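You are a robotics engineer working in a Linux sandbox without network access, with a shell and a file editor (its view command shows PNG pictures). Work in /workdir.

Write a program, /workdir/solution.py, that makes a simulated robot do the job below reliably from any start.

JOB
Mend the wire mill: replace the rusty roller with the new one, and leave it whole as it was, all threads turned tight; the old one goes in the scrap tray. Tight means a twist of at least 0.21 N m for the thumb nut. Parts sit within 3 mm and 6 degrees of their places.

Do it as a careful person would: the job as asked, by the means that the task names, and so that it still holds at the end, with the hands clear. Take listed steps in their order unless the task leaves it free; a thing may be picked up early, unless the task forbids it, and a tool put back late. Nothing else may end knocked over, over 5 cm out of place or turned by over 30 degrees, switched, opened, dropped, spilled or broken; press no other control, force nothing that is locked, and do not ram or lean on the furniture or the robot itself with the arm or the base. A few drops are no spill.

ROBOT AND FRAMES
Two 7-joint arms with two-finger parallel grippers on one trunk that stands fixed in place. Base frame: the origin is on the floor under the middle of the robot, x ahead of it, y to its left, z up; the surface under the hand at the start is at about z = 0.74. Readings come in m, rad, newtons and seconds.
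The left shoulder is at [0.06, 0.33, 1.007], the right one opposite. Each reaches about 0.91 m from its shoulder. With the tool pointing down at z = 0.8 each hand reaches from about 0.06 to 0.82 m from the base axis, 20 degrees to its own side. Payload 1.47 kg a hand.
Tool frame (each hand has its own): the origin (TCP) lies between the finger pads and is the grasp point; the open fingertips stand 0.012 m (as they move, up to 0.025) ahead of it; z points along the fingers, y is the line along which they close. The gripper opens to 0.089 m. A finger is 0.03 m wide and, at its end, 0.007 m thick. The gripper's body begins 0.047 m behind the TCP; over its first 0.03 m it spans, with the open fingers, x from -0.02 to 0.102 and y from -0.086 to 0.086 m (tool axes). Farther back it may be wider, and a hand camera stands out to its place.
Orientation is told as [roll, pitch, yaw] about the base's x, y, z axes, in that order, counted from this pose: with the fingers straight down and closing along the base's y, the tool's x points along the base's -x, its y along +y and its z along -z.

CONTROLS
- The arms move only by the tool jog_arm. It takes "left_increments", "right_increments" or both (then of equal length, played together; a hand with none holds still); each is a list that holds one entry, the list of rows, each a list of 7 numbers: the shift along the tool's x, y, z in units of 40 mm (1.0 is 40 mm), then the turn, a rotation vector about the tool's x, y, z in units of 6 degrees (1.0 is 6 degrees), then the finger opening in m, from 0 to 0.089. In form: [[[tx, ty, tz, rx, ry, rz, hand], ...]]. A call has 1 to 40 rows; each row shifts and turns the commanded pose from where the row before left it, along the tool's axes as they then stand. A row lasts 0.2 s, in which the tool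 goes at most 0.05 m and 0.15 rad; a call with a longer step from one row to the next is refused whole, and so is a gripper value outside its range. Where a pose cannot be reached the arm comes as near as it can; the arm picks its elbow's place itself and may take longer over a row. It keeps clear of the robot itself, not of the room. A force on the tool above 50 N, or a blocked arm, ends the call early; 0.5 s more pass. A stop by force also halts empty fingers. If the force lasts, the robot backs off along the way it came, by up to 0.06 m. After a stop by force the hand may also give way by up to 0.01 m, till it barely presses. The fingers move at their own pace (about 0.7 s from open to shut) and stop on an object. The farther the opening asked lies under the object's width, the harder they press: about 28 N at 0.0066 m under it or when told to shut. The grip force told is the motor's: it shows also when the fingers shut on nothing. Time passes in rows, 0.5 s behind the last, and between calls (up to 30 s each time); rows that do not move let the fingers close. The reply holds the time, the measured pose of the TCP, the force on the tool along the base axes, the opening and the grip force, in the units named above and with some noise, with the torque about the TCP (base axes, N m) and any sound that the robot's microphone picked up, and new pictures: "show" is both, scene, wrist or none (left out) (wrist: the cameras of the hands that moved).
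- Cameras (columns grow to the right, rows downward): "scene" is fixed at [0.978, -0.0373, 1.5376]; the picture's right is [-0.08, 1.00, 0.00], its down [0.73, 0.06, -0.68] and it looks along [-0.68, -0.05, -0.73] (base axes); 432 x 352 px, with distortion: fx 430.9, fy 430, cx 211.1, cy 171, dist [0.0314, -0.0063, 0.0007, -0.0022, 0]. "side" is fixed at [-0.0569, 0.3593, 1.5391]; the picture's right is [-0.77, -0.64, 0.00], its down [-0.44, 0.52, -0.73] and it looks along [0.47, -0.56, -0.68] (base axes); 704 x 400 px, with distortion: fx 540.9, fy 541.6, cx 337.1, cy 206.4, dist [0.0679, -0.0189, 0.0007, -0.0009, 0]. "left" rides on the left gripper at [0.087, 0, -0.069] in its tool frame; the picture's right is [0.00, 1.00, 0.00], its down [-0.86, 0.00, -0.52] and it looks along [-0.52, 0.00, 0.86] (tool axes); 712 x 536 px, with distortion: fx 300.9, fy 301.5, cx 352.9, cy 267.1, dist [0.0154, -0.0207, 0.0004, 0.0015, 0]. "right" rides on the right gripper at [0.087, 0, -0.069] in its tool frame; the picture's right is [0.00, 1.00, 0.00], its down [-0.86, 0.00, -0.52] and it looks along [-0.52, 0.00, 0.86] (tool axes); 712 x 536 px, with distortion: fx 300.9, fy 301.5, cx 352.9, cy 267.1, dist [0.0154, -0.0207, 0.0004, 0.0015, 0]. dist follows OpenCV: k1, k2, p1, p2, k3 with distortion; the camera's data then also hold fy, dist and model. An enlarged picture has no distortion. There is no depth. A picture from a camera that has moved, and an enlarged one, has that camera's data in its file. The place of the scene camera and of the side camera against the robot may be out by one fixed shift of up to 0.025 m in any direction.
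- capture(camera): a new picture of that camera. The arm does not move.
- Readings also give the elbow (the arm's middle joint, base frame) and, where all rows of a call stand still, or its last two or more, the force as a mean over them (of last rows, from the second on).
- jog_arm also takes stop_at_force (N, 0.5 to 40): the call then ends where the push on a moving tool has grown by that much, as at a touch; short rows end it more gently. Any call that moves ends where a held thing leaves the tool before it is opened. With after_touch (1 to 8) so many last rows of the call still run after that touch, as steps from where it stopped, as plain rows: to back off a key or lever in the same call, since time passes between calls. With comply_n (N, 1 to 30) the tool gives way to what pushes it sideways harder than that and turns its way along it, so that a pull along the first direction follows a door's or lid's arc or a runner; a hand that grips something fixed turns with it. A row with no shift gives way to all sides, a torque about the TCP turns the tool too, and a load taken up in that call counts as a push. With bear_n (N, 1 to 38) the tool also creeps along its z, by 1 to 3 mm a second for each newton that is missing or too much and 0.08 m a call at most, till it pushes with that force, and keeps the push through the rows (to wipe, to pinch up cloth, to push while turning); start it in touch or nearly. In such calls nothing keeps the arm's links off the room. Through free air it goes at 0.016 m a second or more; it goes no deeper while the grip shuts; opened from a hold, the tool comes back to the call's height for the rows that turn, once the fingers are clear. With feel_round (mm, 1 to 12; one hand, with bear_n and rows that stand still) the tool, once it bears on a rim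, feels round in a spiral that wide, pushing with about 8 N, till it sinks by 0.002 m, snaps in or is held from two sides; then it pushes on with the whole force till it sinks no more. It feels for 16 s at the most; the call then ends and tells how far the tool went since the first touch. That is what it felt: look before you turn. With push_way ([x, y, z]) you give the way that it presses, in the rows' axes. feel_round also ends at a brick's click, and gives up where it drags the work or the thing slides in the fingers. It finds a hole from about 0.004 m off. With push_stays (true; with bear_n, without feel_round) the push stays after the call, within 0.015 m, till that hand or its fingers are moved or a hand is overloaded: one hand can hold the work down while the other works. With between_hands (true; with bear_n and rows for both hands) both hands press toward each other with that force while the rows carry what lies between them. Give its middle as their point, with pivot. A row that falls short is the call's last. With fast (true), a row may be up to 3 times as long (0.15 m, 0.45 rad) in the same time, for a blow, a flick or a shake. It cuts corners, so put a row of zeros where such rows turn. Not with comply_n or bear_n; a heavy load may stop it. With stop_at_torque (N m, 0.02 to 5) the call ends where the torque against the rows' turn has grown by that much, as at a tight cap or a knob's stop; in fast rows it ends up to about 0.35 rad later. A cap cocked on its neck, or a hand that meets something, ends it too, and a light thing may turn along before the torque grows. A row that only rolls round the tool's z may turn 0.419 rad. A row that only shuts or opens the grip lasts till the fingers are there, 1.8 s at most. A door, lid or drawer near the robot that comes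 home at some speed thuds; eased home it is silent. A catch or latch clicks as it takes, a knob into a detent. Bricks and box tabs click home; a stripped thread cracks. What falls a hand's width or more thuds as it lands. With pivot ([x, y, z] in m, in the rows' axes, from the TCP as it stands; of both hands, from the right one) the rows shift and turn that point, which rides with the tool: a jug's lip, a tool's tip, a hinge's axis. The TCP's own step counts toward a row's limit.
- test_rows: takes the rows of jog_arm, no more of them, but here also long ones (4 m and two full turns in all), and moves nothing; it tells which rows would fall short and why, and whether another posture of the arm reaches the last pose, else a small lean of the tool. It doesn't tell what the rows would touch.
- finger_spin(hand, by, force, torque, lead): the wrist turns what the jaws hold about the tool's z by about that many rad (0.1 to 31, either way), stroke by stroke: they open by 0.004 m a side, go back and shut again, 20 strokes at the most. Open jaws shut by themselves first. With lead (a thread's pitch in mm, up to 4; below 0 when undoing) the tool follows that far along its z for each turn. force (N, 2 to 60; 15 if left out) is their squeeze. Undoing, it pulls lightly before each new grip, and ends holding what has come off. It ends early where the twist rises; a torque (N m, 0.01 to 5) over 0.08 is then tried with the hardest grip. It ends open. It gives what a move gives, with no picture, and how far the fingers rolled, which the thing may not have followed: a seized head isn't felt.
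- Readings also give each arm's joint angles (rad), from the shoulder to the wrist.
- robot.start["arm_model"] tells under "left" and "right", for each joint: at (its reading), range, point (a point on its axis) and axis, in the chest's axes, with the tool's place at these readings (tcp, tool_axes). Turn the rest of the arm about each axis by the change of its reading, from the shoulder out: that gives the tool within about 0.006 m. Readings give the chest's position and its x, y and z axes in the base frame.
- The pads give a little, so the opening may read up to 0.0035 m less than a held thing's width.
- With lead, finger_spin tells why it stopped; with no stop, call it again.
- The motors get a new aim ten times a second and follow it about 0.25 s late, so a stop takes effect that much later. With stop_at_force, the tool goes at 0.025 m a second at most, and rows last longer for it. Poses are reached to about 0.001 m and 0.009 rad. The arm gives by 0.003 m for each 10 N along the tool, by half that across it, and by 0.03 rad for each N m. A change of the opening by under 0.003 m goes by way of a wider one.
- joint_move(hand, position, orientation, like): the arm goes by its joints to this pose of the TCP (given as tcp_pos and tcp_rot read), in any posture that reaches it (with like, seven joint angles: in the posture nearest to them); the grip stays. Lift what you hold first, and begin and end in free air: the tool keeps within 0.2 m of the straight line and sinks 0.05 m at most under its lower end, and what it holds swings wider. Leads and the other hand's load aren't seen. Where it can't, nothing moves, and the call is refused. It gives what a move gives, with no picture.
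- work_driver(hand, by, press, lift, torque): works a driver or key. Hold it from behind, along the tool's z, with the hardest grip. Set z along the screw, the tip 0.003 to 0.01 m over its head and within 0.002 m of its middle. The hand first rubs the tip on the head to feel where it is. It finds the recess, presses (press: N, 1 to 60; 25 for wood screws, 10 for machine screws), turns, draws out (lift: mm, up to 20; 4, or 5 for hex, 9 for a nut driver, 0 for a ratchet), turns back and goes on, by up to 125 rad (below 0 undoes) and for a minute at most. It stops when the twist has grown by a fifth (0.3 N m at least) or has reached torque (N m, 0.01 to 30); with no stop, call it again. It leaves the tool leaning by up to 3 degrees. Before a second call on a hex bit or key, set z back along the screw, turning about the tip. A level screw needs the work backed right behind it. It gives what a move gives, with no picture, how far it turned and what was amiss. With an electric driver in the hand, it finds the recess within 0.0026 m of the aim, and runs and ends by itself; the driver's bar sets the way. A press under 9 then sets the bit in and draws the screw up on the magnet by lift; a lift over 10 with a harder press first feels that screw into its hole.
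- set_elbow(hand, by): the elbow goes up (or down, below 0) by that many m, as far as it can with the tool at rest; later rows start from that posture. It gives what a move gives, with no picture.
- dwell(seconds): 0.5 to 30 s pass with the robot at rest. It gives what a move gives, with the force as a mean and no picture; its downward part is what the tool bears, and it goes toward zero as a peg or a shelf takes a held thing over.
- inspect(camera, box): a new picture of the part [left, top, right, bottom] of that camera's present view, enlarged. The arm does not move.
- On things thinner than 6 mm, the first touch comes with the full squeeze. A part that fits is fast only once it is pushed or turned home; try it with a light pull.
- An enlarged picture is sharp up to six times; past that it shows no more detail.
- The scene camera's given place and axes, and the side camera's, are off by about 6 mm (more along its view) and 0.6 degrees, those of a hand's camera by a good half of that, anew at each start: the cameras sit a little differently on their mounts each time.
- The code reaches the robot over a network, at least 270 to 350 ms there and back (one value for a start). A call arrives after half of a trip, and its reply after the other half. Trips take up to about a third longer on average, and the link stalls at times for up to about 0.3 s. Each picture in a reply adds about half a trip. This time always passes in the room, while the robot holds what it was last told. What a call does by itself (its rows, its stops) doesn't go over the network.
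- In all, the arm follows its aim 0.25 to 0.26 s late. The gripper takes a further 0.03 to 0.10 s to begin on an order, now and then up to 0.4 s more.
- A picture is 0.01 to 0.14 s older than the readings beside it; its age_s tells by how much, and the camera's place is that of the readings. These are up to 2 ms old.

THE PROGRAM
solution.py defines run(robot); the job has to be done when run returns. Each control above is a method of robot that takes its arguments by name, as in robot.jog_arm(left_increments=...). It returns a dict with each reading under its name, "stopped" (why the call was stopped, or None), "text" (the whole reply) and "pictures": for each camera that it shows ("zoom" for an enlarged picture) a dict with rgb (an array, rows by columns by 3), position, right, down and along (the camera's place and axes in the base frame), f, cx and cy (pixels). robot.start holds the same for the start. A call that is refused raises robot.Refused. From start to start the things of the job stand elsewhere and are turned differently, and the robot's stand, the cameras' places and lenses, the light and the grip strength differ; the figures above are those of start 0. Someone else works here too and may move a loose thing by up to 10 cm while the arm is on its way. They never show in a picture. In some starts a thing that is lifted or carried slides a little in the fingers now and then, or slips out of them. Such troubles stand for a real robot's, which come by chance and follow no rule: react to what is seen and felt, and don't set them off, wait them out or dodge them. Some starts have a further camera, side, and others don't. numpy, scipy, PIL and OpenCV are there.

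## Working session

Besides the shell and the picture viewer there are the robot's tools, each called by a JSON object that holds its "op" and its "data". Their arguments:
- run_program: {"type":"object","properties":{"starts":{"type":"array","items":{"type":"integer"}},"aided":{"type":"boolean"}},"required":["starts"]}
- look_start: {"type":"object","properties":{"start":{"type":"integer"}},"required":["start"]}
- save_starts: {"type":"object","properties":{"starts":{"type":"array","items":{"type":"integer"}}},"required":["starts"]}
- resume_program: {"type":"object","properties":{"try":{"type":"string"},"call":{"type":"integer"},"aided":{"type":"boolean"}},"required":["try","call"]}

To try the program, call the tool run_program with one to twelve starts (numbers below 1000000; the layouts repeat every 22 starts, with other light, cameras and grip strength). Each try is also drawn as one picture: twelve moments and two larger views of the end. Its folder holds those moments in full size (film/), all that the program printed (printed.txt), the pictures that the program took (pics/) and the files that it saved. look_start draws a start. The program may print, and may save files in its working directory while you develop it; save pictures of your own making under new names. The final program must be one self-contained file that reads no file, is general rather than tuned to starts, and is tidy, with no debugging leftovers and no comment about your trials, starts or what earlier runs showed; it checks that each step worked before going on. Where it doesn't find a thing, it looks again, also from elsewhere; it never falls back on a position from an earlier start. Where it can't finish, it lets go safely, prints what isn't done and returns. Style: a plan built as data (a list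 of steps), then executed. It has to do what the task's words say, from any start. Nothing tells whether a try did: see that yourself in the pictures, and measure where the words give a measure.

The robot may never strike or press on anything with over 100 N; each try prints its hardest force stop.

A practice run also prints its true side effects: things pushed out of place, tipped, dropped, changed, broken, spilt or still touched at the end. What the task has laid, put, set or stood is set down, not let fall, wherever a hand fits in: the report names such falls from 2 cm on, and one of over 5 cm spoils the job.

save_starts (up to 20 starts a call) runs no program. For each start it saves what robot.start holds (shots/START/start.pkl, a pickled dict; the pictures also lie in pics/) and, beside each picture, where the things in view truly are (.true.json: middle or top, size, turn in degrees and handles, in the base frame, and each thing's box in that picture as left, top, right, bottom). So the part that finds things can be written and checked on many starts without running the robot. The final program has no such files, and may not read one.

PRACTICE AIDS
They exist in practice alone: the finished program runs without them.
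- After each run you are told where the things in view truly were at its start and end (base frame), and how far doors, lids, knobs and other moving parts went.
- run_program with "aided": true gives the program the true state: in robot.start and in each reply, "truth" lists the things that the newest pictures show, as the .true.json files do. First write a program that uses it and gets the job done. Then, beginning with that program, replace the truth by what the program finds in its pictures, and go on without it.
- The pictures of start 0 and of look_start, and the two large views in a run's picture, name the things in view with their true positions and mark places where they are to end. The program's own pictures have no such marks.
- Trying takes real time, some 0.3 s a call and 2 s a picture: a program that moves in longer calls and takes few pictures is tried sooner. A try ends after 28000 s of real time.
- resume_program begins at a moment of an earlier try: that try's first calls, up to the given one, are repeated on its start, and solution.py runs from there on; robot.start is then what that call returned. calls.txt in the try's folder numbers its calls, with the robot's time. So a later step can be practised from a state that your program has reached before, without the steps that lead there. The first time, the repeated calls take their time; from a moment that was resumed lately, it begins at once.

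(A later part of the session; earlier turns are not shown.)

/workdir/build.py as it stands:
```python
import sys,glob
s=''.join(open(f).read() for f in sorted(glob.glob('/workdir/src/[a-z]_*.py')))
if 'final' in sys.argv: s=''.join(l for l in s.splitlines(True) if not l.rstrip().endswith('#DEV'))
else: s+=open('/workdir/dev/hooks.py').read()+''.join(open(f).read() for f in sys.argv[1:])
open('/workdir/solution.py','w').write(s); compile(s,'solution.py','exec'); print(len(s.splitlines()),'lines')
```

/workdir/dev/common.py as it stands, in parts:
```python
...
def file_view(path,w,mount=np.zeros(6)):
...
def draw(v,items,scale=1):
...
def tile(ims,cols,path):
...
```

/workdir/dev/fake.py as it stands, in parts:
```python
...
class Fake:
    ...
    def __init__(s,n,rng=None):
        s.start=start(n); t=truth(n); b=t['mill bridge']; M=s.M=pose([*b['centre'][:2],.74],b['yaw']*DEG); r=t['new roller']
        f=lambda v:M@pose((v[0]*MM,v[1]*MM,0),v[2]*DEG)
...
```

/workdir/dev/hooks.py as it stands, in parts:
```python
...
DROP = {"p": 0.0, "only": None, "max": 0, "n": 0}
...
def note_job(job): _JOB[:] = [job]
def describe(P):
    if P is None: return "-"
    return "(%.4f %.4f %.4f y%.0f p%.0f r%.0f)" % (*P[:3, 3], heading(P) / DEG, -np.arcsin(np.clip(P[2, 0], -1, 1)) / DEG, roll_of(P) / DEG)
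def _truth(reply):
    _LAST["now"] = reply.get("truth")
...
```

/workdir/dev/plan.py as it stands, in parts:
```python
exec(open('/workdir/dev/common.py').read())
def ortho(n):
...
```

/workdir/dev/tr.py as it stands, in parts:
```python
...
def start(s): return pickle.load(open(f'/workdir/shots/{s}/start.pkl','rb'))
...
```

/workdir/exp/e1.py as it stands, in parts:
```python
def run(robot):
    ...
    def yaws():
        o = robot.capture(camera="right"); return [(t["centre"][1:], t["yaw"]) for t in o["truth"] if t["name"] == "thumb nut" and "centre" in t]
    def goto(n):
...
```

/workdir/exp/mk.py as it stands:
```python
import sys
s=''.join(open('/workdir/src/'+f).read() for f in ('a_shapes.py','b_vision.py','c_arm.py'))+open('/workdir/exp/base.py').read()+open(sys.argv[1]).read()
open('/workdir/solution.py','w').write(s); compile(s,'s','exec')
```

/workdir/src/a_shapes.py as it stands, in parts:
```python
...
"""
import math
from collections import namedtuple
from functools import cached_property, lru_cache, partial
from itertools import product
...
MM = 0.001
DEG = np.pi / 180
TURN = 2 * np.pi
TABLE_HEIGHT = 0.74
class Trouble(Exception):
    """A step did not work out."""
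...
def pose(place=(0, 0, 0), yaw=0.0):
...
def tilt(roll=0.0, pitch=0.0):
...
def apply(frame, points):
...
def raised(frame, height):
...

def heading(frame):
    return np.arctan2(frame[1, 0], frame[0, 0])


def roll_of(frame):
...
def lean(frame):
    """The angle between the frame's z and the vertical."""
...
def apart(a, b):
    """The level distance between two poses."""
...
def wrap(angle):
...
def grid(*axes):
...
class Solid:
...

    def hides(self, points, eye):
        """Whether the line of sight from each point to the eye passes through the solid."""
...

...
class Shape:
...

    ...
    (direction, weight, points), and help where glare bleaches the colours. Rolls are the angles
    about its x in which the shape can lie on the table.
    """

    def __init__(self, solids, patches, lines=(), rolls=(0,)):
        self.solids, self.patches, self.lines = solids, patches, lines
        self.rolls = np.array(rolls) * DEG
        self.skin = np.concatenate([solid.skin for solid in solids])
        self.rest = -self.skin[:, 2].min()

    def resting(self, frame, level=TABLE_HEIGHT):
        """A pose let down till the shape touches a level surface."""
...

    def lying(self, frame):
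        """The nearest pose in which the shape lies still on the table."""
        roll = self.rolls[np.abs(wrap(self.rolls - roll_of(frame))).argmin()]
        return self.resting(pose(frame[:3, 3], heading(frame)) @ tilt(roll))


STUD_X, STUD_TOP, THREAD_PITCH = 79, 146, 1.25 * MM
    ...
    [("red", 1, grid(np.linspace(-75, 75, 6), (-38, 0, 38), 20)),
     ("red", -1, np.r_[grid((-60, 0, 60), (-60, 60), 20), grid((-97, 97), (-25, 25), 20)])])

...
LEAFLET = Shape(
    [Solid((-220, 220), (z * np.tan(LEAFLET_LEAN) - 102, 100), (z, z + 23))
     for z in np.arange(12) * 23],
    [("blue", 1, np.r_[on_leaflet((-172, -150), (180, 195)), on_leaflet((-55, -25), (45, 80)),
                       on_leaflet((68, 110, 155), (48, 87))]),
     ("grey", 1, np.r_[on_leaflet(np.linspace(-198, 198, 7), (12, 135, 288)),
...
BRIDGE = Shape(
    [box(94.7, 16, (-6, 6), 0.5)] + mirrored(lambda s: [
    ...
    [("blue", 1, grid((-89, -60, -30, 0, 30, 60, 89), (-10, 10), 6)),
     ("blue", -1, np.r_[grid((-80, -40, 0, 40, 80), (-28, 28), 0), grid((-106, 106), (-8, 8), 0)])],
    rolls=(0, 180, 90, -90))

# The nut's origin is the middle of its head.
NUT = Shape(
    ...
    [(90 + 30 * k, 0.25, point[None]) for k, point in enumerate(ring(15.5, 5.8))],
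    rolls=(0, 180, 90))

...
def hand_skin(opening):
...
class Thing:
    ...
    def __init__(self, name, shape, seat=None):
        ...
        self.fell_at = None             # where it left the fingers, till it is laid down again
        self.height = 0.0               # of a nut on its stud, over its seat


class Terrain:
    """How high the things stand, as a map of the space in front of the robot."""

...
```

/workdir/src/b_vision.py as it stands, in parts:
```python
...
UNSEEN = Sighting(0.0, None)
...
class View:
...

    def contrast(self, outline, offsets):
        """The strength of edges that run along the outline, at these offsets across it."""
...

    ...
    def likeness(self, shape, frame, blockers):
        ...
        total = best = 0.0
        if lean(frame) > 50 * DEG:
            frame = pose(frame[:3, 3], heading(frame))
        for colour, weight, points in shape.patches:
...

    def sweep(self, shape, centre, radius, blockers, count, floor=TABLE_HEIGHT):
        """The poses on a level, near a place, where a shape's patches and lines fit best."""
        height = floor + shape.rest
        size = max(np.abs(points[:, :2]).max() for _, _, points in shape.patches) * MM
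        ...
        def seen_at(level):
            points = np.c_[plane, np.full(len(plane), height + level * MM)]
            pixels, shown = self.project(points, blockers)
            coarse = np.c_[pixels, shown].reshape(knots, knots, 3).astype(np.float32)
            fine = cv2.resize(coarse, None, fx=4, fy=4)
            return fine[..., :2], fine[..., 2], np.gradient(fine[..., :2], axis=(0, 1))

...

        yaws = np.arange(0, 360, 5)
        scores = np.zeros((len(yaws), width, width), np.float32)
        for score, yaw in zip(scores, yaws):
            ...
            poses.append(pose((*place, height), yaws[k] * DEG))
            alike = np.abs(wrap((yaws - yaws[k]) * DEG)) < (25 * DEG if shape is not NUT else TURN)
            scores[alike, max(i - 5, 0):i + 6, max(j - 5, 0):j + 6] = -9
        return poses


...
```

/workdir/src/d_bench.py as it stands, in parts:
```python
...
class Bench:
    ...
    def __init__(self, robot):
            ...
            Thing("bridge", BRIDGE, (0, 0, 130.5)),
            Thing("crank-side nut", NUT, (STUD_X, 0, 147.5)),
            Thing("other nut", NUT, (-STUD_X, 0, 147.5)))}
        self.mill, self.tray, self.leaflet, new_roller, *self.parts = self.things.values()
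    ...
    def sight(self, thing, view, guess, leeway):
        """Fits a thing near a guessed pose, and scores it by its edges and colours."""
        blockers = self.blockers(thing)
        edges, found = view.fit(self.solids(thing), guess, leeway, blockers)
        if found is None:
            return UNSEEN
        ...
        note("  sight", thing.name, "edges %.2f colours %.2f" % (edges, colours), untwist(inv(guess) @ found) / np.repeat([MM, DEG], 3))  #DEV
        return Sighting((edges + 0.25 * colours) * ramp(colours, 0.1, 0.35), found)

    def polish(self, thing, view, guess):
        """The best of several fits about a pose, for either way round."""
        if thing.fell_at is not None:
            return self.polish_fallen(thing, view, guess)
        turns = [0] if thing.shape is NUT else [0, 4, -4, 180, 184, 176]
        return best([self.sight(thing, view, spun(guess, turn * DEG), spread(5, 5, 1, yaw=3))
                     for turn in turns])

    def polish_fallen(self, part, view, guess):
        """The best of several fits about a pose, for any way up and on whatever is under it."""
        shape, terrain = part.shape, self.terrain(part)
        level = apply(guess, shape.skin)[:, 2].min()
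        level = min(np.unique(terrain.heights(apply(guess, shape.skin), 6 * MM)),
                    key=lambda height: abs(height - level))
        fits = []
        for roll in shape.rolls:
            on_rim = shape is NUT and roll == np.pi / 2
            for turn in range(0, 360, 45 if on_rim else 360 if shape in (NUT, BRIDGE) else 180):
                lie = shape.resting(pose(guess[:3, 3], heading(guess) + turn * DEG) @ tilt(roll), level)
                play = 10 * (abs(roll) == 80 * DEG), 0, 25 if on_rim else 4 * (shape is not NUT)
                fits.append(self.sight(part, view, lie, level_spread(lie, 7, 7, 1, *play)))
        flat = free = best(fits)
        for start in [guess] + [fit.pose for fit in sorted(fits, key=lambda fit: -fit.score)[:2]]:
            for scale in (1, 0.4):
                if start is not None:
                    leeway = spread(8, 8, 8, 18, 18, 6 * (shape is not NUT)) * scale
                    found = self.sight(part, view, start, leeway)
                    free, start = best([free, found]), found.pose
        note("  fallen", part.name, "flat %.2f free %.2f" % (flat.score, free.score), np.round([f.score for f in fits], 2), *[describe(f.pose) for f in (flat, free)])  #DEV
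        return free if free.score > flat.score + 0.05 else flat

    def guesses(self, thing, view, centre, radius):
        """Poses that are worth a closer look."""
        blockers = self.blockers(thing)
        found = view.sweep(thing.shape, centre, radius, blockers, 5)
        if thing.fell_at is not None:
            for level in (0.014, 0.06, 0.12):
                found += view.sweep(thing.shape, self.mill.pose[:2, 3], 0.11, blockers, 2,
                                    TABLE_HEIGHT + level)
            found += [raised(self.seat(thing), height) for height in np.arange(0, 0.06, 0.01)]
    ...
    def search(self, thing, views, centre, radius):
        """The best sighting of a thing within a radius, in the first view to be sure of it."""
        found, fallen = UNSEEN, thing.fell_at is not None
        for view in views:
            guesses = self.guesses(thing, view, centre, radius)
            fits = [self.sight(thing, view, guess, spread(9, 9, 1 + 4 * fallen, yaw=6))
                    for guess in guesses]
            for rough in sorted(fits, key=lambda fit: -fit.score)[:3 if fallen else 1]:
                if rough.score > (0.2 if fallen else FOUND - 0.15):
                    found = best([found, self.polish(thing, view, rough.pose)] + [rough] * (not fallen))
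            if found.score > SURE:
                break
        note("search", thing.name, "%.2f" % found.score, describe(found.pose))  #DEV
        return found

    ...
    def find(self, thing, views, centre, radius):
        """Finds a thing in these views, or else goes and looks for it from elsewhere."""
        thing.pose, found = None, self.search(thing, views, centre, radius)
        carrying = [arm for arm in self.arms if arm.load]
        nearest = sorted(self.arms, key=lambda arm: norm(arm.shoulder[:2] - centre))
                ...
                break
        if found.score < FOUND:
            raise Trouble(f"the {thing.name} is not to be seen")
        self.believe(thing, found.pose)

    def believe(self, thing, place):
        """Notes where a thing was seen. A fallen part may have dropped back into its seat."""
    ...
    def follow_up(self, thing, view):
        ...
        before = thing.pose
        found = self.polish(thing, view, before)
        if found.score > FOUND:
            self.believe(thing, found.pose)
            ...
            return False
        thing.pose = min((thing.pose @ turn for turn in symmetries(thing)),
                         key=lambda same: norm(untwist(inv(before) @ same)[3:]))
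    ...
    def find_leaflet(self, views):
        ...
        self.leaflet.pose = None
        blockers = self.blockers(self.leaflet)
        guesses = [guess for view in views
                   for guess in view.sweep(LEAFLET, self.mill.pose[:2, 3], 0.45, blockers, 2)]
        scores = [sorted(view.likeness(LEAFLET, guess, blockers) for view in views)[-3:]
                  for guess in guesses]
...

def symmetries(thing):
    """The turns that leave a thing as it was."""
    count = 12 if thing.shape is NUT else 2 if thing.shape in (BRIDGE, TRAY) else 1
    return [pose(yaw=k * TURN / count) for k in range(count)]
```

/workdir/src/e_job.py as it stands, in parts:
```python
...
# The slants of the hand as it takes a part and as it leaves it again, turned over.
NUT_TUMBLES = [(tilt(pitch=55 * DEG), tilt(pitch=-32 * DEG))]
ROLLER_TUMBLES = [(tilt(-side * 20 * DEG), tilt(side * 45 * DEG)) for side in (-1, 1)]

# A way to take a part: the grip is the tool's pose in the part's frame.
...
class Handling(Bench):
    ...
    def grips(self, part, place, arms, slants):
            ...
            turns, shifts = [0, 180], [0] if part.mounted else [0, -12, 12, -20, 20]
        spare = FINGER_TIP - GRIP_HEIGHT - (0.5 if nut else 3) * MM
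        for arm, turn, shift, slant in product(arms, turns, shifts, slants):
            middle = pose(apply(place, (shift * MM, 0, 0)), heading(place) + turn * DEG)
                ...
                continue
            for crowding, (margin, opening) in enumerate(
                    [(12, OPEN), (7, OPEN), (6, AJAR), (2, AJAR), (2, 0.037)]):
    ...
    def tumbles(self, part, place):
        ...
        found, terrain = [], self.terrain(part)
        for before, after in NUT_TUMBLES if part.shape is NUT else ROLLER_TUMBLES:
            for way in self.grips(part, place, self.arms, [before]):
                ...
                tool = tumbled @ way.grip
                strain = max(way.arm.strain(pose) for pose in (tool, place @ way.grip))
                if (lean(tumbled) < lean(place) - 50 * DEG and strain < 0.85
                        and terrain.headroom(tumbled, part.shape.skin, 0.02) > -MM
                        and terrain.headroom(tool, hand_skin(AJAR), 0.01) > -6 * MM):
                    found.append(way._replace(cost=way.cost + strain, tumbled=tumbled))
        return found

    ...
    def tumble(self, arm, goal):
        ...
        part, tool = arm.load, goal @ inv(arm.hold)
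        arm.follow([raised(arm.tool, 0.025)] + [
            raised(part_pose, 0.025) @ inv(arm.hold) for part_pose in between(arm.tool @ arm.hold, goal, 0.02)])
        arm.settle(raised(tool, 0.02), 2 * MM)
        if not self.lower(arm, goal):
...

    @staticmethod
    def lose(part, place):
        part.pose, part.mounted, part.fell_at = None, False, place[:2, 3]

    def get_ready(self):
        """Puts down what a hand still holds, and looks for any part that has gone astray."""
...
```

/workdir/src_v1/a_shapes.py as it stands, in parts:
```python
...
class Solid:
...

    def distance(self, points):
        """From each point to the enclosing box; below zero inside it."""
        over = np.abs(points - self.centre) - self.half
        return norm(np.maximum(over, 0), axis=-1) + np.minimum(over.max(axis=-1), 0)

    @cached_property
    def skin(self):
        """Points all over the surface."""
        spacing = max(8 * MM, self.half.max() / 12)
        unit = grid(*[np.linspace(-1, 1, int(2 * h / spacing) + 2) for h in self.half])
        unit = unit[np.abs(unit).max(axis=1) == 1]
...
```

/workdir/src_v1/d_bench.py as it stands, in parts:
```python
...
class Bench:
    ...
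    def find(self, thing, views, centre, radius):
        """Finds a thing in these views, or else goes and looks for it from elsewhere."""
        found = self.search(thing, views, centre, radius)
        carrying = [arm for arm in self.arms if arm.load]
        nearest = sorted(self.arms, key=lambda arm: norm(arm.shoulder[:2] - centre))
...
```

View /workdir/runs/021_start3/pics/141_left.png

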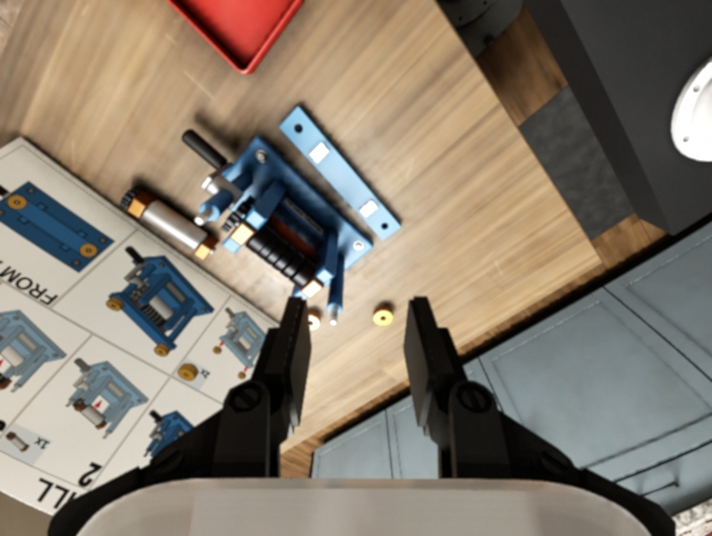

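```bash
cd /workdir && python3 - <<'E'
def sub(p,a,b):
    s=open(p).read(); assert s.count(a)==1,(p,a,s.count(a)); open(p,'w').write(s.replace(a,b))
A,B,C,D,J=['src/'+n+'.py' for n in ('a_shapes','b_vision','c_arm','d_bench','e_job')]
sub(A,'import math\nfrom collections import namedtuple\n','import copy\nimport math\nfrom collections import namedtuple\n')
sub(A,'''def heading(frame):
    return np.arctan2(frame[1, 0], frame[0, 0])
''','''def on_end(frame):
    return abs(frame[2, 0]) > 0.8


def heading(frame):
    if on_end(frame):
        return np.arctan2(-frame[0, 1], frame[1, 1])
    return np.arctan2(frame[1, 0], frame[0, 0])
''')
sub(A,'''    def hides(self, points, eye):''','''    def distance(self, points):
        """How far points are outside the solid; below zero inside."""
        over = np.abs(points - self.centre) - self.half
        if self.axis is not None:
            across = np.arange(3) != self.axis
            radial = norm((points - self.centre)[:, across], axis=1) - self.half[across][0]
            over = np.c_[over[:, self.axis], radial]
        return norm(np.maximum(over, 0), axis=1) + np.minimum(over.max(axis=1), 0)

    def hides(self, points, eye):''')
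sub(B,'''    def contrast(self, outline, offsets):''','''    def without(self, bodies):
        """A copy of the view with the edges of these (pose, solids) pairs rubbed out."""
        keep = np.ones(self.rgb.shape[:2], np.float32)
        for k, (frame, solids) in enumerate(bodies):
            pixels, normals = self.outline(solids, frame, bodies[:k] + bodies[k + 1:])[:2]
            along = normals_of(normals) * 2.5 * MM * self.focal / (self.camera - frame)[2, 3]
            strokes = np.rint(np.stack([pixels - along, pixels + along], axis=1)).astype(np.int32)
            cv2.polylines(keep, strokes, False, 0, 3)
        view = copy.copy(self)
        view.slopes = self.slopes * keep[..., None]
        return view

    def contrast(self, outline, offsets):''')
sub(B,"        if lean(frame) > 50 * DEG:\n","        if lean(frame) > 50 * DEG and shape is not BRIDGE:\n")
sub(D,'''        return Sighting((edges + 0.25 * colours) * ramp(colours, 0.1, 0.35), found)
''','''        score = (edges + 0.25 * colours) * ramp(colours, 0.1, 0.35)
        if thing.pose is None and thing.fell_at is not None or thing.fallen_loose:
            score *= ramp(-abs(self.gap(thing, found)), -8 * MM, -4 * MM)
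        return Sighting(score, found)
''')
s=open(D).read()
s=s.replace('''        score = (edges + 0.25 * colours) * ramp(colours, 0.1, 0.35)
        if thing.pose is None and thing.fell_at is not None or thing.fallen_loose:
            score *= ramp(-abs(self.gap(thing, found)), -8 * MM, -4 * MM)
        return Sighting(score, found)
''','''        return Sighting((edges + 0.25 * colours) * ramp(colours, 0.1, 0.35), found)

    def sight_lying(self, part, view, guess, leeway):
        """A sighting that only counts if the part neither floats nor sinks into anything."""
        score, found = self.sight(part, view, guess, leeway)
        if found is None:
            return UNSEEN
        skin = apply(found, part.shape.skin)
        gaps = [skin[:, 2].min() - TABLE_HEIGHT]
        for other in self.standing(part):
            local = apply(inv(other.pose), skin)
            gap = min(solid.distance(local).min() for solid in other.shape.solids)
            gaps.append(max(gap - 10 * MM, 0) if other is self.leaflet else gap)
        return Sighting(score * ramp(-abs(min(gaps)), -8 * MM, -4 * MM), found)

    def unexplained(self, part, view):
        """A view without the edges of the other things."""
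        return view.without([(other.pose, other.shape.solids) for other in self.standing(part)
                             if other is not self.leaflet])
''')
s=s.replace("fits.append(self.sight(part, view, lie,","fits.append(self.sight_lying(part, view, lie,")
s=s.replace("found = self.sight(part, view, start, leeway)","found = self.sight_lying(part, view, start, leeway)")
old=s[s.index("        found, fallen = UNSEEN, thing.fell_at is not None"):s.index("            if found.score > SURE:")]
s=s.replace(old,'''        found, fallen = UNSEEN, thing.fell_at is not None
        for view in views:
            view = self.unexplained(thing, view) if fallen else view
            fits = [self.sight(thing, view, guess, spread(9, 9, 1 + 4 * fallen, yaw=6))
                    for guess in self.guesses(thing, view, centre, radius)]
            for _ in range(3 if fallen else 1):
                rough = best(fits)
                if rough.score < (0.2 if fallen else FOUND - 0.15):
                    break
                found = best([found, self.polish(thing, view, rough.pose)] + [rough] * (not fallen))
                fits = [fit for fit in fits if fit.score and apart(fit.pose, rough.pose) > 8 * MM]
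''')
s=s.replace("        thing.pose, found = None, self.search(thing, views, centre, radius)\n","        found = self.search(thing, views, centre, radius)\n")
s=s.replace('''        if found.score < FOUND:
            raise Trouble(f"the {thing.name} is not to be seen")
''','''        if found.score < FOUND:
            if thing in self.parts and thing.pose is not None:
                thing.lose(thing.pose)
            raise Trouble(f"the {thing.name} is not to be seen")
''')
s=s.replace('''        found = self.polish(thing, view, before)
''','''        found = self.polish(thing, view if thing.fell_at is None else self.unexplained(thing, view), before)
''')
open(D,'w').write(s)
sub(A,'''        self.height = 0.0               # of a nut on its stud, over its seat
''','''        self.height = 0.0               # of a nut on its stud, over its seat

    def lose(self, last_place):
        self.pose, self.mounted, self.fell_at = None, False, last_place[:2, 3]
''')
s=open(J).read()
import re
s=s.replace('''    @staticmethod
    def lose(part, place):
        part.pose, part.mounted, part.fell_at = None, False, place[:2, 3]

''','')
s=re.sub(r'self\.lose\((\w+), ',r'\1.lose(',s)
s=s.replace('''NUT_TUMBLES = [(tilt(pitch=55 * DEG), tilt(pitch=-32 * DEG))]
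ROLLER_TUMBLES = [(tilt(-side * 20 * DEG), tilt(side * 45 * DEG)) for side in (-1, 1)]
''','''TUMBLES = {NUT: [(tilt(pitch=55 * DEG), tilt(pitch=-32 * DEG))],
           BRIDGE: [(tilt(pitch=side * 45 * DEG), tilt(pitch=-side * 45 * DEG)) for side in (-1, 1)]}
ROLLER_TUMBLES = [(tilt(-side * 20 * DEG), tilt(side * 45 * DEG)) for side in (-1, 1)]
''')
s=s.replace("in NUT_TUMBLES if part.shape is NUT else ROLLER_TUMBLES:","in TUMBLES.get(part.shape, ROLLER_TUMBLES):")
s=s.replace('''                strain = max(way.arm.strain(pose) for pose in (tool, place @ way.grip))
''','''                strain = max(way.arm.strain(tool), way.arm.strain(place @ way.grip))
''')
s=s.replace('''                        and terrain.headroom(tool, hand_skin(AJAR), 0.01) > -6 * MM):
''','''                        and terrain.headroom(tool, hand_skin(AJAR), 0.01) > -6 * MM
                        and (not on_end(tumbled) or self.tumbles(part, tumbled))):
''')
s=s.replace('''        spare = FINGER_TIP - GRIP_HEIGHT - (0.5 if nut else 3) * MM
''','')
s=s.replace('''            for crowding, (margin''','''            spare = FINGER_TIP - GRIP_HEIGHT - (0.5 if nut else 3 - 10 * abs(slant[2, 0])) * MM
            for crowding, (margin''')
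s=s.replace('''        arm.follow([raised(arm.tool, 0.025)] + [
            raised(part_pose, 0.025) @ inv(arm.hold) for part_pose in between(arm.tool @ arm.hold, goal, 0.02)])
''','''        places = [part.shape.resting(place) for place in between(arm.tool @ arm.hold, goal, 0.02)]
        arm.follow([raised(arm.tool, 0.025)]
                   + [raised(place, 0.025) @ inv(arm.hold) for place in places])
''')
open(J,'w').write(s)
E
cat > dev/replay.py <<'E'
"""rebuilds the bench's state at a saved view of a run"""
import os; os.environ['MODS']='abcde'
exec(open('/workdir/dev/common.py').read())
QUIET=[True]
def note(*a):
    if not QUIET[0] and (QUIET[0] is not None or 'sight' not in a[0]): print(*a)
def note_view(*a): pass
def note_map(*a): pass
exec('def describe'+open('/workdir/dev/hooks.py').read().split('def describe')[1].split('def _truth')[0])
class R:
    def __init__(s): s.start=start(0)
_c={}
def load(run):
    if run not in _c:
        V=pickle.load(open(f'/workdir/runs/{run}/views.pkl','rb')); pics=sorted(glob.glob(f'/workdir/runs/{run}/pics/*.json'),key=lambda p:int(os.path.basename(p).split('_')[0]))
        pics=[p for p in pics if not os.path.basename(p).startswith('000') and 'true' not in p]; assert len(pics)==len(V),(len(pics),len(V))
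        for v,p in zip(V,pics): v['path']=p.replace('.json','.png')
        _c[run]=V
    return _c[run]
def state(run,k):
    v=load(run)[k]; job=Job(R()); view=file_view(v['path'],round(v['width']*1e3),v['mount']); view.hand=(v['tool'],view.hand[1])
    for n,(P,m,f) in v['things'].items(): t=job.things[n]; t.pose,t.mounted,t.fell_at=P,m,f
    arm=[a for a in job.arms if a.side==v['side']][0]; arm.tool=v['tool']; arm.load=v['load'] and job.things[v['load']]; arm.hold=v['hold']; job.busy=job.fitter=arm
    return job,view,v
TN={'bridge':'mill bridge','crank-side nut':'thumb nut','other nut':'thumb nut'}
def truths(v,name): return [t for t in v['truth'] or [] if t['name']==TN.get(name,name)]
E
cat > /tmp/t.py <<'E'
exec(open('/workdir/dev/replay.py').read()); QUIET[0]=None
ims=[]
for run,k,name in [('021_start3',9,'bridge'),('021_start0',18,'new roller'),('021_start0',19,'new roller'),('021_start0',20,'new roller')]:
    job,view,v=state(run,k); p=job.things[name]; t=time.time(); f=job.search(p,[view],p.fell_at,.3); print(time.time()-t,[(t['centre'],t['yaw'],t['tilt']) for t in truths(v,name)])
    u=job.unexplained(p,view); im=draw(view,[(p.shape.solids,f.pose,[])]); im[(u.slopes[...,0]==0)]//=2; ims.append(im)
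tile(ims,2,'/workdir/v/a.png')
E
cd /workdir/dev && python3 /tmp/t.py
```

```text
Traceback (most recent call last):
  File "/tmp/t.py", line 1, in <module>
    exec(open('/workdir/dev/replay.py').read()); QUIET[0]=None
    ~~~~^^^^^^^^^^^^^^^^^^^^^^^^^^^^^^^^^^^^^^^
  File "<string>", line 3, in <module>
  File "<string>", line 6, in <module>
ModuleNotFoundError: No module named 'tr'
```

```bash
cd /workdir && sed -i "s#^import os; os.environ#import os,sys; sys.path.insert(0,'/workdir/dev'); os.environ#" dev/replay.py && python3 /tmp/t.py
```

```text
  fallen bridge flat 0.53 free 0.58 [0.53 0.47 0.47 0.07] (0.4788 0.0734 0.7640 y90 p0 r-0) (0.4778 0.0746 0.7625 y90 p-1 r-14)
  fallen bridge flat 0.41 free 0.41 [0.41 0.   0.   0.01] (0.4820 0.0439 0.7500 y91 p0 r0) (0.4820 0.0439 0.7500 y91 p0 r0)
  fallen bridge flat 0.33 free 0.33 [0.33 0.   0.03 0.01] (0.4812 0.1094 0.7500 y88 p-0 r-0) (0.4812 0.1094 0.7500 y88 p-0 r-0)
search bridge 0.53 (0.4788 0.0734 0.7640 y90 p0 r-0)
6.601080417633057 [([0.435, 0.088, 0.748], -93.0, 180)]
  fallen new roller flat 0.85 free 0.85 [0.85 0.71 0.65 0.63 0.72 0.6 ] (0.4971 0.1602 0.7553 y-21 p0 r0) (0.4971 0.1602 0.7553 y-21 p0 r0)
  fallen new roller flat 0.44 free 0.53 [0.41 0.42 0.42 0.4  0.36 0.44] (0.5642 -0.0137 0.8705 y180 p-0 r-77) (0.5647 -0.0144 0.8669 y-179 p7 r-77)
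  fallen new roller flat 0.46 free 0.49 [0.38 0.42 0.36 0.46 0.38 0.4 ] (0.5113 0.1472 0.7548 y161 p-0 r77) (0.5110 0.1480 0.7536 y160 p0 r74)
search new roller 0.85 (0.4971 0.1602 0.7553 y-21 p0 r0)
9.499671220779419 [([0.502, 0.158, 0.755], -21.0, 0)]
  fallen new roller flat 0.81 free 0.81 [0.81 0.61 0.78 0.61 0.72 0.71] (0.4994 0.1594 0.7553 y-22 p0 r0) (0.4994 0.1594 0.7553 y-22 p0 r0)
  fallen new roller flat 0.55 free 0.56 [0.46 0.42 0.46 0.5  0.55 0.38] (0.5146 0.1498 0.7548 y159 p0 r-80) (0.5144 0.1497 0.7535 y159 p1 r-79)
  fallen new roller flat 0.46 free 0.46 [0.46 0.43 0.45 0.41 0.4  0.44] (0.4829 0.1618 0.7553 y-21 p-0 r0) (0.4832 0.1613 0.7531 y-21 p-1 r83)
search new roller 0.81 (0.4994 0.1594 0.7553 y-22 p0 r0)
9.018672943115234 [([0.502, 0.158, 0.755], -21.0, 0)]
  fallen new roller flat 0.82 free 0.85 [0.82 0.75 0.69 0.56 0.72 0.54] (0.4981 0.1600 0.7552 y-21 p0 r0) (0.4979 0.1601 0.7559 y-21 p1 r0)
  fallen new roller flat 0.51 free 0.51 [0.43 0.36 0.51 0.42 0.46 0.46] (0.5153 0.1535 0.7549 y159 p-0 r86) (0.5153 0.1535 0.7549 y159 p-0 r86)
  fallen new roller flat 0.46 free 0.69 [0.35 0.31 0.46 0.37 0.36 0.32] (0.4866 0.1645 0.7559 y-21 p-0 r91) (0.4978 0.1601 0.7557 y-22 p1 r108)
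search new roller 0.82 (0.4981 0.1600 0.7552 y-21 p0 r0)
7.666463851928711 [([0.502, 0.158, 0.755], -21.0, 0)]
```

```bash
cd /workdir && cat > /tmp/t.py <<'E'
exec(open('/workdir/dev/replay.py').read()); QUIET[0]=False
job,view,v=state('021_start3',9); p=job.things['bridge']; u=job.unexplained(p,view)
for g in view.sweep(p.shape,p.fell_at,.3,job.blockers(p),8): print(describe(g))
T=p.shape.resting(pose((.435,.088,0),-93*DEG)@tilt(np.pi)); print(job.sight(p,u,T,spread(5,5,1,yaw=3)).score)
im=draw(view,[(p.shape.solids,T,[])]); im[(u.slopes[...,0]==0)]//=2
tile([im,cv2.cvtColor((view.colours['blue']*255).astype(np.uint8),cv2.COLOR_GRAY2BGR)],2,'/workdir/v/a.png')
E
python3 /tmp/t.py
```

```text
(0.4839 0.0823 0.7500 y90 p-0 r0)
(0.4839 0.0823 0.7500 y-90 p-0 r0)
(0.4839 0.0540 0.7500 y90 p-0 r0)
(0.4839 0.0540 0.7500 y-90 p-0 r0)
(0.4839 0.1035 0.7500 y90 p-0 r0)
(0.4839 0.1035 0.7500 y-90 p-0 r0)
(0.4839 0.0152 0.7500 y90 p-0 r0)
(0.4839 0.0152 0.7500 y-90 p-0 r0)
  sight bridge edges 0.71 colours 0.61 [-1.557 -1.114 -0.126  0.    -0.     0.338]
0.8585389587381241
```

View /workdir/v/a.png

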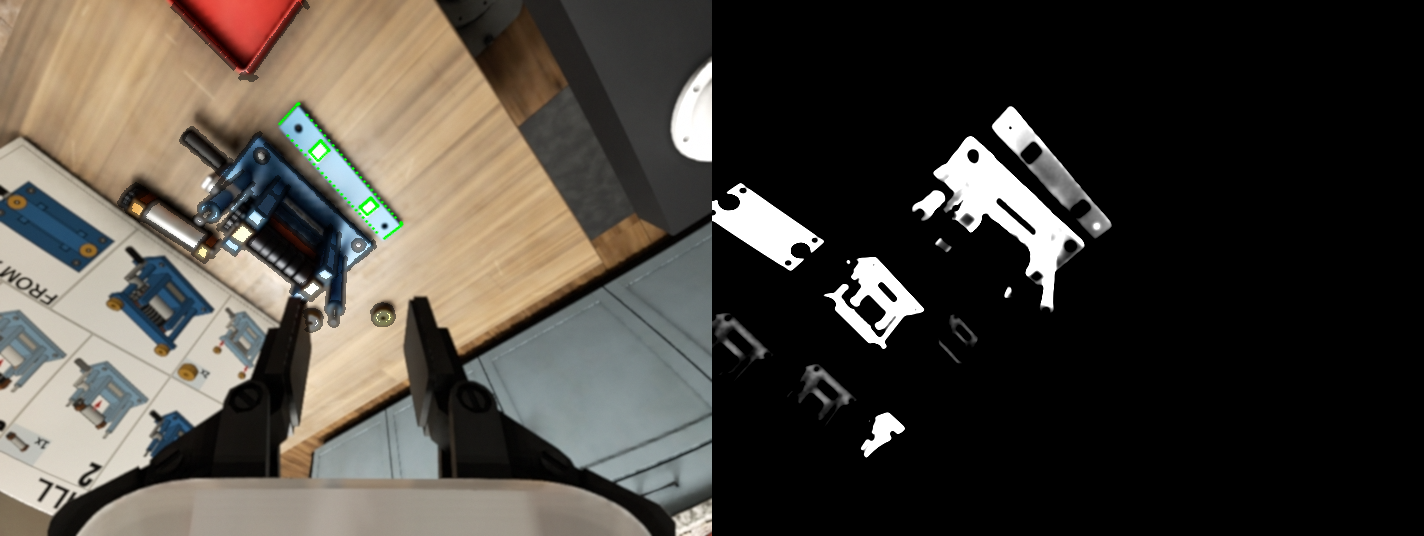

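```bash
cd /workdir && cat > dev/ed.py <<'E'
A,B,C,D,J=['/workdir/src/'+n+'.py' for n in ('a_shapes','b_vision','c_arm','d_bench','e_job')]
def sub(p,a,b):
    s=open(p).read(); assert s.count(a)==1,(p,a,s.count(a)); open(p,'w').write(s.replace(a,b))
def span(p,a,z,b):
    s=open(p).read(); assert s.count(a)==1,(p,a,s.count(a)); i=s.index(a); j=s.index(z,i); open(p,'w').write(s[:i]+b+s[j:])
E
python3 - <<'E'
exec(open('/workdir/dev/ed.py').read())
sub(A,'''grid((-106, 106), (-8, 8), 0)])],
    rolls=(0, 180, 90, -90))''','''grid((-106, 106), (-8, 8), 0)])],
    [(0, 1, grid(np.linspace(-85, 85, 7), (-16, 16), 3)), (90, 0.5, grid((-95, 95), (-8, 8), 3))],
    rolls=(0, 180, 90, -90), order=2)''')
sub(A,'''    rolls=(0, 180, 90))''','''    rolls=(0, 180, 90), order=12)''')
sub(A,'''grid((-97, 97), (-25, 25), 20)])])''','''grid((-97, 97), (-25, 25), 20)])],
    order=2)''')
sub(A,'''    about its x in which the shape can lie on the table.
    """

    def __init__(self, solids, patches, lines=(), rolls=(0,)):
        self.solids, self.patches, self.lines = solids, patches, lines
        self.rolls = np.array(rolls) * DEG
''','''    about its x in which the shape can lie on the table. Order is that of its symmetry about z.
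    """

    def __init__(self, solids, patches, lines=(), rolls=(0,), order=1):
        self.solids, self.patches, self.lines = solids, patches, lines
        self.rolls, self.order = np.array(rolls) * DEG, order
        self.symmetries = [pose(yaw=k * TURN / order) for k in range(order)]
''')
sub(B,'''    def sweep(self, shape, centre, radius, blockers, count, floor=TABLE_HEIGHT):
        """The poses on a level, near a place, where a shape's patches and lines fit best."""
''','''    def sweep(self, shape, centre, radius, blockers, terrain, count, floor=TABLE_HEIGHT):
        """The free poses on a level, near a place, where a shape's patches and lines fit best."""
''')
sub(B,'''            pixels, shown = self.project(points, blockers)
            coarse''','''            pixels, shown = self.project(points, blockers)
            shown &= terrain.heights(points) < floor + 6 * MM
            coarse''')
sub(B,"        yaws = np.arange(0, 360, 5)\n","        yaws = np.arange(0, 360 // shape.order, 5)\n")
sub(B,'''            alike = np.abs(wrap((yaws - yaws[k]) * DEG)) < (25 * DEG if shape is not NUT else TURN)
''','''            alike = np.abs(wrap((yaws - yaws[k]) * DEG * shape.order)) < 25 * DEG * shape.order
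''')
sub(D,'''        blockers = self.blockers(thing)
        found = view.sweep(thing.shape, centre, radius, blockers, 5)
''','''        blockers, terrain = self.blockers(thing), self.terrain(thing)
        found = view.sweep(thing.shape, centre, radius, blockers, terrain, 5)
''')
sub(D,'''0.11, blockers, 2,
''','''0.11, blockers, terrain, 2,
''')
sub(D,'''        blockers = self.blockers(self.leaflet)
        guesses = [guess for view in views
                   for guess in view.sweep(LEAFLET, self.mill.pose[:2, 3], 0.45, blockers, 2)]
''','''        blockers, centre = self.blockers(self.leaflet), self.mill.pose[:2, 3]
        guesses = [guess for view in views
                   for guess in view.sweep(LEAFLET, centre, 0.45, blockers, Terrain([]), 2)]
''')
s=open(D).read(); s=s[:s.index("\n\ndef symmetries")]; s=s.replace("symmetries(thing)","thing.shape.symmetries"); open(D,'w').write(s)
s=open(J).read()
import re
s=re.sub(r"symmetries\(([\w.]+)\)",r"\1.shape.symmetries",s); open(J,'w').write(s)
s=open('/workdir/dev/fake.py').read(); s=s.replace("symmetries(thing)","thing.shape.symmetries"); open('/workdir/dev/fake.py','w').write(s)
sub(D,"360 if shape in (NUT, BRIDGE) else 180):","360 if shape.order > 1 else 180):")
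E
cat > /tmp/t.py <<'E'
exec(open('/workdir/dev/replay.py').read()); QUIET[0]=None
ims=[]
for run,k,name in [('021_start3',9,'bridge'),('021_start0',18,'new roller')]:
    job,view,v=state(run,k); p=job.things[name]; t=time.time(); f=job.search(p,[view],p.fell_at,.3); print(time.time()-t,[(t['centre'],t['yaw'],t['tilt']) for t in truths(v,name)])
E
python3 /tmp/t.py; tail -5 src/d_bench.py
```

```text
  fallen bridge flat 0.86 free 0.90 [0.76 0.86 0.07 0.2 ] (0.4362 0.0895 0.7461 y87 p-0 r180) (0.4369 0.0894 0.7471 y87 p-0 r172)
  fallen bridge flat 0.58 free 0.90 [0.58 0.44 0.14 0.  ] (0.4332 0.0896 0.7500 y89 p0 r-0) (0.4365 0.0894 0.7474 y87 p-0 r175)
  fallen bridge flat 0.53 free 0.58 [0.53 0.47 0.47 0.07] (0.4788 0.0734 0.7640 y90 p0 r-0) (0.4778 0.0746 0.7625 y90 p-1 r-14)
search bridge 0.90 (0.4365 0.0894 0.7474 y87 p-0 r175)
6.27602744102478 [([0.435, 0.088, 0.748], -93.0, 180)]
  fallen new roller flat 0.85 free 0.85 [0.85 0.71 0.65 0.63 0.72 0.6 ] (0.4971 0.1602 0.7553 y-21 p0 r0) (0.4971 0.1602 0.7553 y-21 p0 r0)
  fallen new roller flat 0.46 free 0.48 [0.44 0.45 0.43 0.42 0.42 0.46] (0.5645 -0.0722 0.8229 y-85 p-1 r-77) (0.5674 -0.0754 0.8233 y-93 p-9 r-13)
  fallen new roller flat 0.46 free 0.49 [0.38 0.42 0.36 0.46 0.38 0.4 ] (0.5113 0.1472 0.7548 y161 p-0 r77) (0.5110 0.1480 0.7536 y160 p0 r74)
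search new roller 0.85 (0.4971 0.1602 0.7553 y-21 p0 r0)
8.447453022003174 [([0.502, 0.158, 0.755], -21.0, 0)]
    def square_up(self, arm):
        """Undoes the elbow's drift to one side, if the empty hand has room to sway."""
        if (abs(arm.joints[2]) > 0.5 and not arm.load and arm.tool[2, 2] < -0.99
                and self.terrain().headroom(arm.tool, arm.skin(), 0.02) > 0.018):
            arm.swing(arm.tool)
```

```bash
cd /workdir && for r in runs/01[5-9]* runs/021*; do grep -H -B2 "held thing left\|slipped" $r/log.txt 2>/dev/null | grep "jog" | cut -c1-150; done | head -50
```

```text
runs/015_start0/log.txt: 144.8 #45     jog r 36  [0.526, -0.1994, 0.9404] [  -0.3   -0.3 -158.7] F [0.4, -0.5, 0.2] Tz 0.0 w 0.0197 0.0 q [ 0.19  0.08
runs/015_start9/log.txt: 156.8 #61     jog l 30  [0.4688, -0.05, 0.9387] [  0.2  -0.1 -69.5] F [0.5, 0.5, -0.4] Tz 0.01 w 0.0201 0.1 q [ 1.65  0.59 -1
runs/016_start23/log.txt: 720.7 #364     jog l 11  [0.5617, 0.1101, 0.9275] [  0.4   7.4 123.2] F [-0.2, -0.6, 0.5] Tz 0.02 w 0.0203 0.2 q [ 0.87  0.2
runs/016_start27/log.txt- 502.1 #222     jog l 3  [0.5016, 0.2369, 0.8114] [   0.2    0.  -134.9] F [-0.3, 0.1, -6.0] Tz -0.03 w 0.0296 24.9 q [ 0.68 
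runs/016_start27/log.txt: 506.0 #223     jog l 19  [0.537, 0.2033, 0.9599] [   0.4   -0.2 -159.6] F [-2.0, -1.9, -0.3] Tz 0.01 w 0.0204 0.0 q [ 0.69  
runs/016_start30/log.txt: 147.2 #53     jog l 36  [0.4008, 0.0994, 0.9286] [ 0.3  0.6 92. ] F [0.6, 0.7, -0.5] Tz 0.01 w 0.0199 0.1 q [ 2.33  0.58 -1.
runs/016_start30/log.txt: 326.6 #133     jog l 25  [0.6004, -0.0797, 0.821] [  -0.1    0.3 -135.5] F [0.1, -0.1, 0.5] Tz -0.01 w 0.0198 0.1 q [ 1.21  
runs/016_start30/log.txt- 389.8 #165     jog l 3  [0.6321, 0.1889, 0.8151] [   0.1    0.3 -112.6] F [-0.5, 0.8, 1.0] Tz -0.01 w 0.0304 0.1 q [ 1.15  1
runs/016_start30/log.txt: 393.5 #166     jog l 28  [0.6323, 0.1887, 0.8141] [   0.1    0.3 -112.6] F [0.6, 0.0, 3.0] Tz 0.01 w 0.0203 0.0 q [ 1.14  1.
runs/016_start32/log.txt- 351.7 #142     jog l 13  [0.4672, 0.0289, 0.9313] [-0.2  0.  90.1] F [-0.2, -0.3, -4.9] Tz 0.03 w 0.0294 26.9 q [ 2.63 -1.29
runs/016_start32/log.txt- 353.0 #143     jog l 1  [0.4676, 0.0292, 0.9313] [-0.2  0.  90.2] F [0.1, 0.0, -0.8] Tz -0.02 w 0.0485 0.1 q [ 2.63 -1.29 -1
runs/016_start34/log.txt- 339.5 #133     jog l 5  [0.4704, 0.0287, 0.9306] [-0.1  0.4 90. ] F [0.0, -0.4, -6.7] Tz 0.0 w 0.0295 26.4 q [ 2.58 -1.06 -1
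runs/016_start34/log.txt- 340.7 #134     jog l 1  [0.4704, 0.0286, 0.9311] [-0.1  0.4 90. ] F [-0.1, 0.2, 0.0] Tz -0.01 w 0.0484 0.1 q [ 2.58 -1.06 -1
runs/016_start36/log.txt: 137.3 #49     jog l 4 {'stop_at_force': 25} [0.7159, 0.0897, 0.9668] [  1.   -1.1 -60.3] F [0.3, -0.1, -2.0] Tz 0.0 w 0.0198
runs/016_start36/log.txt- 146.5 #50     jog l 34  [0.6082, 0.1976, 0.9454] [ 0.  -0.3 56.3] F [-0.9, 0.5, 0.2] Tz -0.01 w 0.0198 0.0 q [-0.34  0.41  0
runs/016_start36/log.txt: 348.8 #154     jog l 6  [0.6663, 0.1157, 0.9684] [ -0.7   0.9 133.7] F [0.4, -0.1, 0.0] Tz -0.03 w 0.0198 0.1 q [ 0.12  0.63
runs/021_start0/log.txt- 396.4 #171     jog r 1  [0.5139, 0.1596, 0.7714] [  0.    0.  -15.9] F [0.2, -0.5, -0.4] Tz 0.05 w 0.0295 24.9 q [ 0.54  0.97
runs/021_start0/log.txt: 399.4 #172     jog r 18  [0.5135, 0.1065, 0.9478] [  0.1  -0.4 -31.6] F [0.9, -1.1, 0.7] Tz -0.01 w 0.0204 0.1 q [ 0.44  0.62
runs/021_start3/log.txt: 295.2 #111     jog l 9  [0.417, 0.0852, 0.8681] [ 0.7 -0.2 89.8] F [-0.8, 0.2, -2.6] Tz 0.01 w 0.0198 0.0 q [ 0.16  0.03  0.4
```

```bash
cd /workdir && python3 - <<'E'
exec(open('/workdir/dev/ed.py').read())
span(A,'''        roll = self.rolls[np.abs(wrap(self.rolls - roll_of''','''

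STUD_X''','''        roll = self.rolls[np.abs(wrap(self.rolls - roll_of(frame))).argmin()]
        lie = tilt(pitch=-np.sign(frame[2, 0]) * np.pi / 2) if on_end(frame) else tilt(roll)
        return self.resting(pose(frame[:3, 3], heading(frame)) @ lie)
''')
span(D,'''    def sight_lying(''','''    def unexplained''','''    def gap(self, part, place):
        """How far a part is from the other things; below zero it would sink into one."""
        gaps = []
        for other in self.standing(part):
            skin = apply(inv(other.pose) @ place, part.shape.skin)
            gap = min(solid.distance(skin).min() for solid in other.shape.solids)
            gaps.append(max(gap - 10 * MM, 0) if other is self.leaflet else gap)
        return min(gaps)

    def sight_lying(self, part, view, guess, leeway):
        """A sighting that only counts if the part neither floats nor sinks into anything."""
        score, found = self.sight(part, view, guess, leeway)
        if found is None:
            return UNSEEN
        gap = min(self.gap(part, found), apply(found, part.shape.skin)[:, 2].min() - TABLE_HEIGHT)
        return Sighting(score * ramp(-abs(gap), -8 * MM, -4 * MM), found)

''')
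span(D,'''    def polish_fallen(''','''    def guesses''','''    def polish_fallen(self, part, view, guess):
        """The best of several fits about a pose, for any way up and on whatever is under it."""
        shape, skin = part.shape, apply(guess, part.shape.skin)
        level = min(np.unique(self.terrain(part).heights(skin, 6 * MM)),
                    key=lambda height: abs(height - skin[:, 2].min()))

        def fit_still(lie):
            play = 10 if 60 < abs(roll_of(lie)) / DEG < 85 else 0
            turn = 4 if shape is not NUT else 25 * (1 - abs(lie[2, 2]))
            return self.sight_lying(part, view, lie, level_spread(lie, 7, 7, 1, play, 0, turn))

        turns = {NUT: range(0, 360, 45), BRIDGE: [0]}.get(shape, [0, 180])
        lies = [pose(guess[:3, 3], heading(guess) + turn * DEG) @ tilt(roll)
                for roll, turn in product(shape.rolls, turns)
                if not (shape is NUT and turn and roll != np.pi / 2)]
        fits = sorted((fit_still(shape.resting(lie, level)) for lie in lies), key=lambda fit: -fit.score)
        still = free = fits[0]
        for start in [guess] + [fit.pose for fit in fits[:2] if fit.score]:
            for scale in (1, 0.4):
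                leeway = spread(8, 8, 8, 18, 18, 6 * (shape is not NUT)) * scale
                found = self.sight_lying(part, view, start, leeway)
                free, start = best([free, found]), found.pose if found.score else start
        note("  fallen", part.name, "still %.2f free %.2f" % (still.score, free.score), np.round([f.score for f in fits], 2), *[describe(f.pose) for f in (still, free)])  #DEV
        if free.score < still.score + 0.05:
            return still
        if self.gap(part, free.pose) > 4 * MM:
            return best([still, fit_still(shape.lying(free.pose))])
        return free

''')
E
python3 /tmp/t.py; cat > /tmp/drop.py <<'E'
DROP.update(p=0.035,max=4,seed=1)
E
python3 build.py /tmp/drop.py && OMP_NUM_THREADS=1 FK=/tmp/fk python3 dev/fake.py "[0]"
```

```text
  fallen bridge still 0.86 free 0.90 [0.86 0.76 0.2  0.07] (0.4362 0.0895 0.7461 y87 p-0 r180) (0.4369 0.0894 0.7471 y87 p-0 r172)
  fallen bridge still 0.58 free 0.90 [0.58 0.44 0.14 0.  ] (0.4332 0.0896 0.7500 y89 p0 r-0) (0.4365 0.0894 0.7474 y87 p-0 r175)
  fallen bridge still 0.53 free 0.58 [0.53 0.47 0.47 0.07] (0.4788 0.0734 0.7640 y90 p0 r-0) (0.4778 0.0746 0.7625 y90 p-1 r-14)
search bridge 0.86 (0.4362 0.0895 0.7461 y87 p-0 r180)
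6.010027885437012 [([0.435, 0.088, 0.748], -93.0, 180)]
  fallen new roller still 0.85 free 0.85 [0.85 0.72 0.71 0.65 0.63 0.6 ] (0.4971 0.1602 0.7553 y-21 p0 r0) (0.4971 0.1602 0.7553 y-21 p0 r0)
  fallen new roller still 0.46 free 0.48 [0.46 0.45 0.44 0.43 0.42 0.42] (0.5645 -0.0722 0.8229 y-85 p-1 r-77) (0.5674 -0.0754 0.8233 y-93 p-9 r-13)
  fallen new roller still 0.46 free 0.49 [0.46 0.42 0.4  0.38 0.38 0.36] (0.5113 0.1472 0.7548 y161 p-0 r77) (0.5110 0.1480 0.7536 y160 p0 r74)
search new roller 0.85 (0.4971 0.1602 0.7553 y-21 p0 r0)
8.05637526512146 [([0.502, 0.158, 0.755], -21.0, 0)]
1803 lines
0     fitter right sim 593 picks 6 high 15 gap (np.float64(0.0149), 230) wind 149 cpu 9
```

```bash
cd /workdir && python3 - <<'E'
exec(open('/workdir/dev/ed.py').read())
sub(D,'''            return still
        if self.gap''','''            return still
        if np.pi not in shape.rolls and lean(free.pose) > np.pi / 2:
            free = Sighting(free.score, free.pose @ tilt(np.pi))        # alike either way up
        if self.gap''')
E
python3 build.py /tmp/drop.py
```

```text
1805 lines
```

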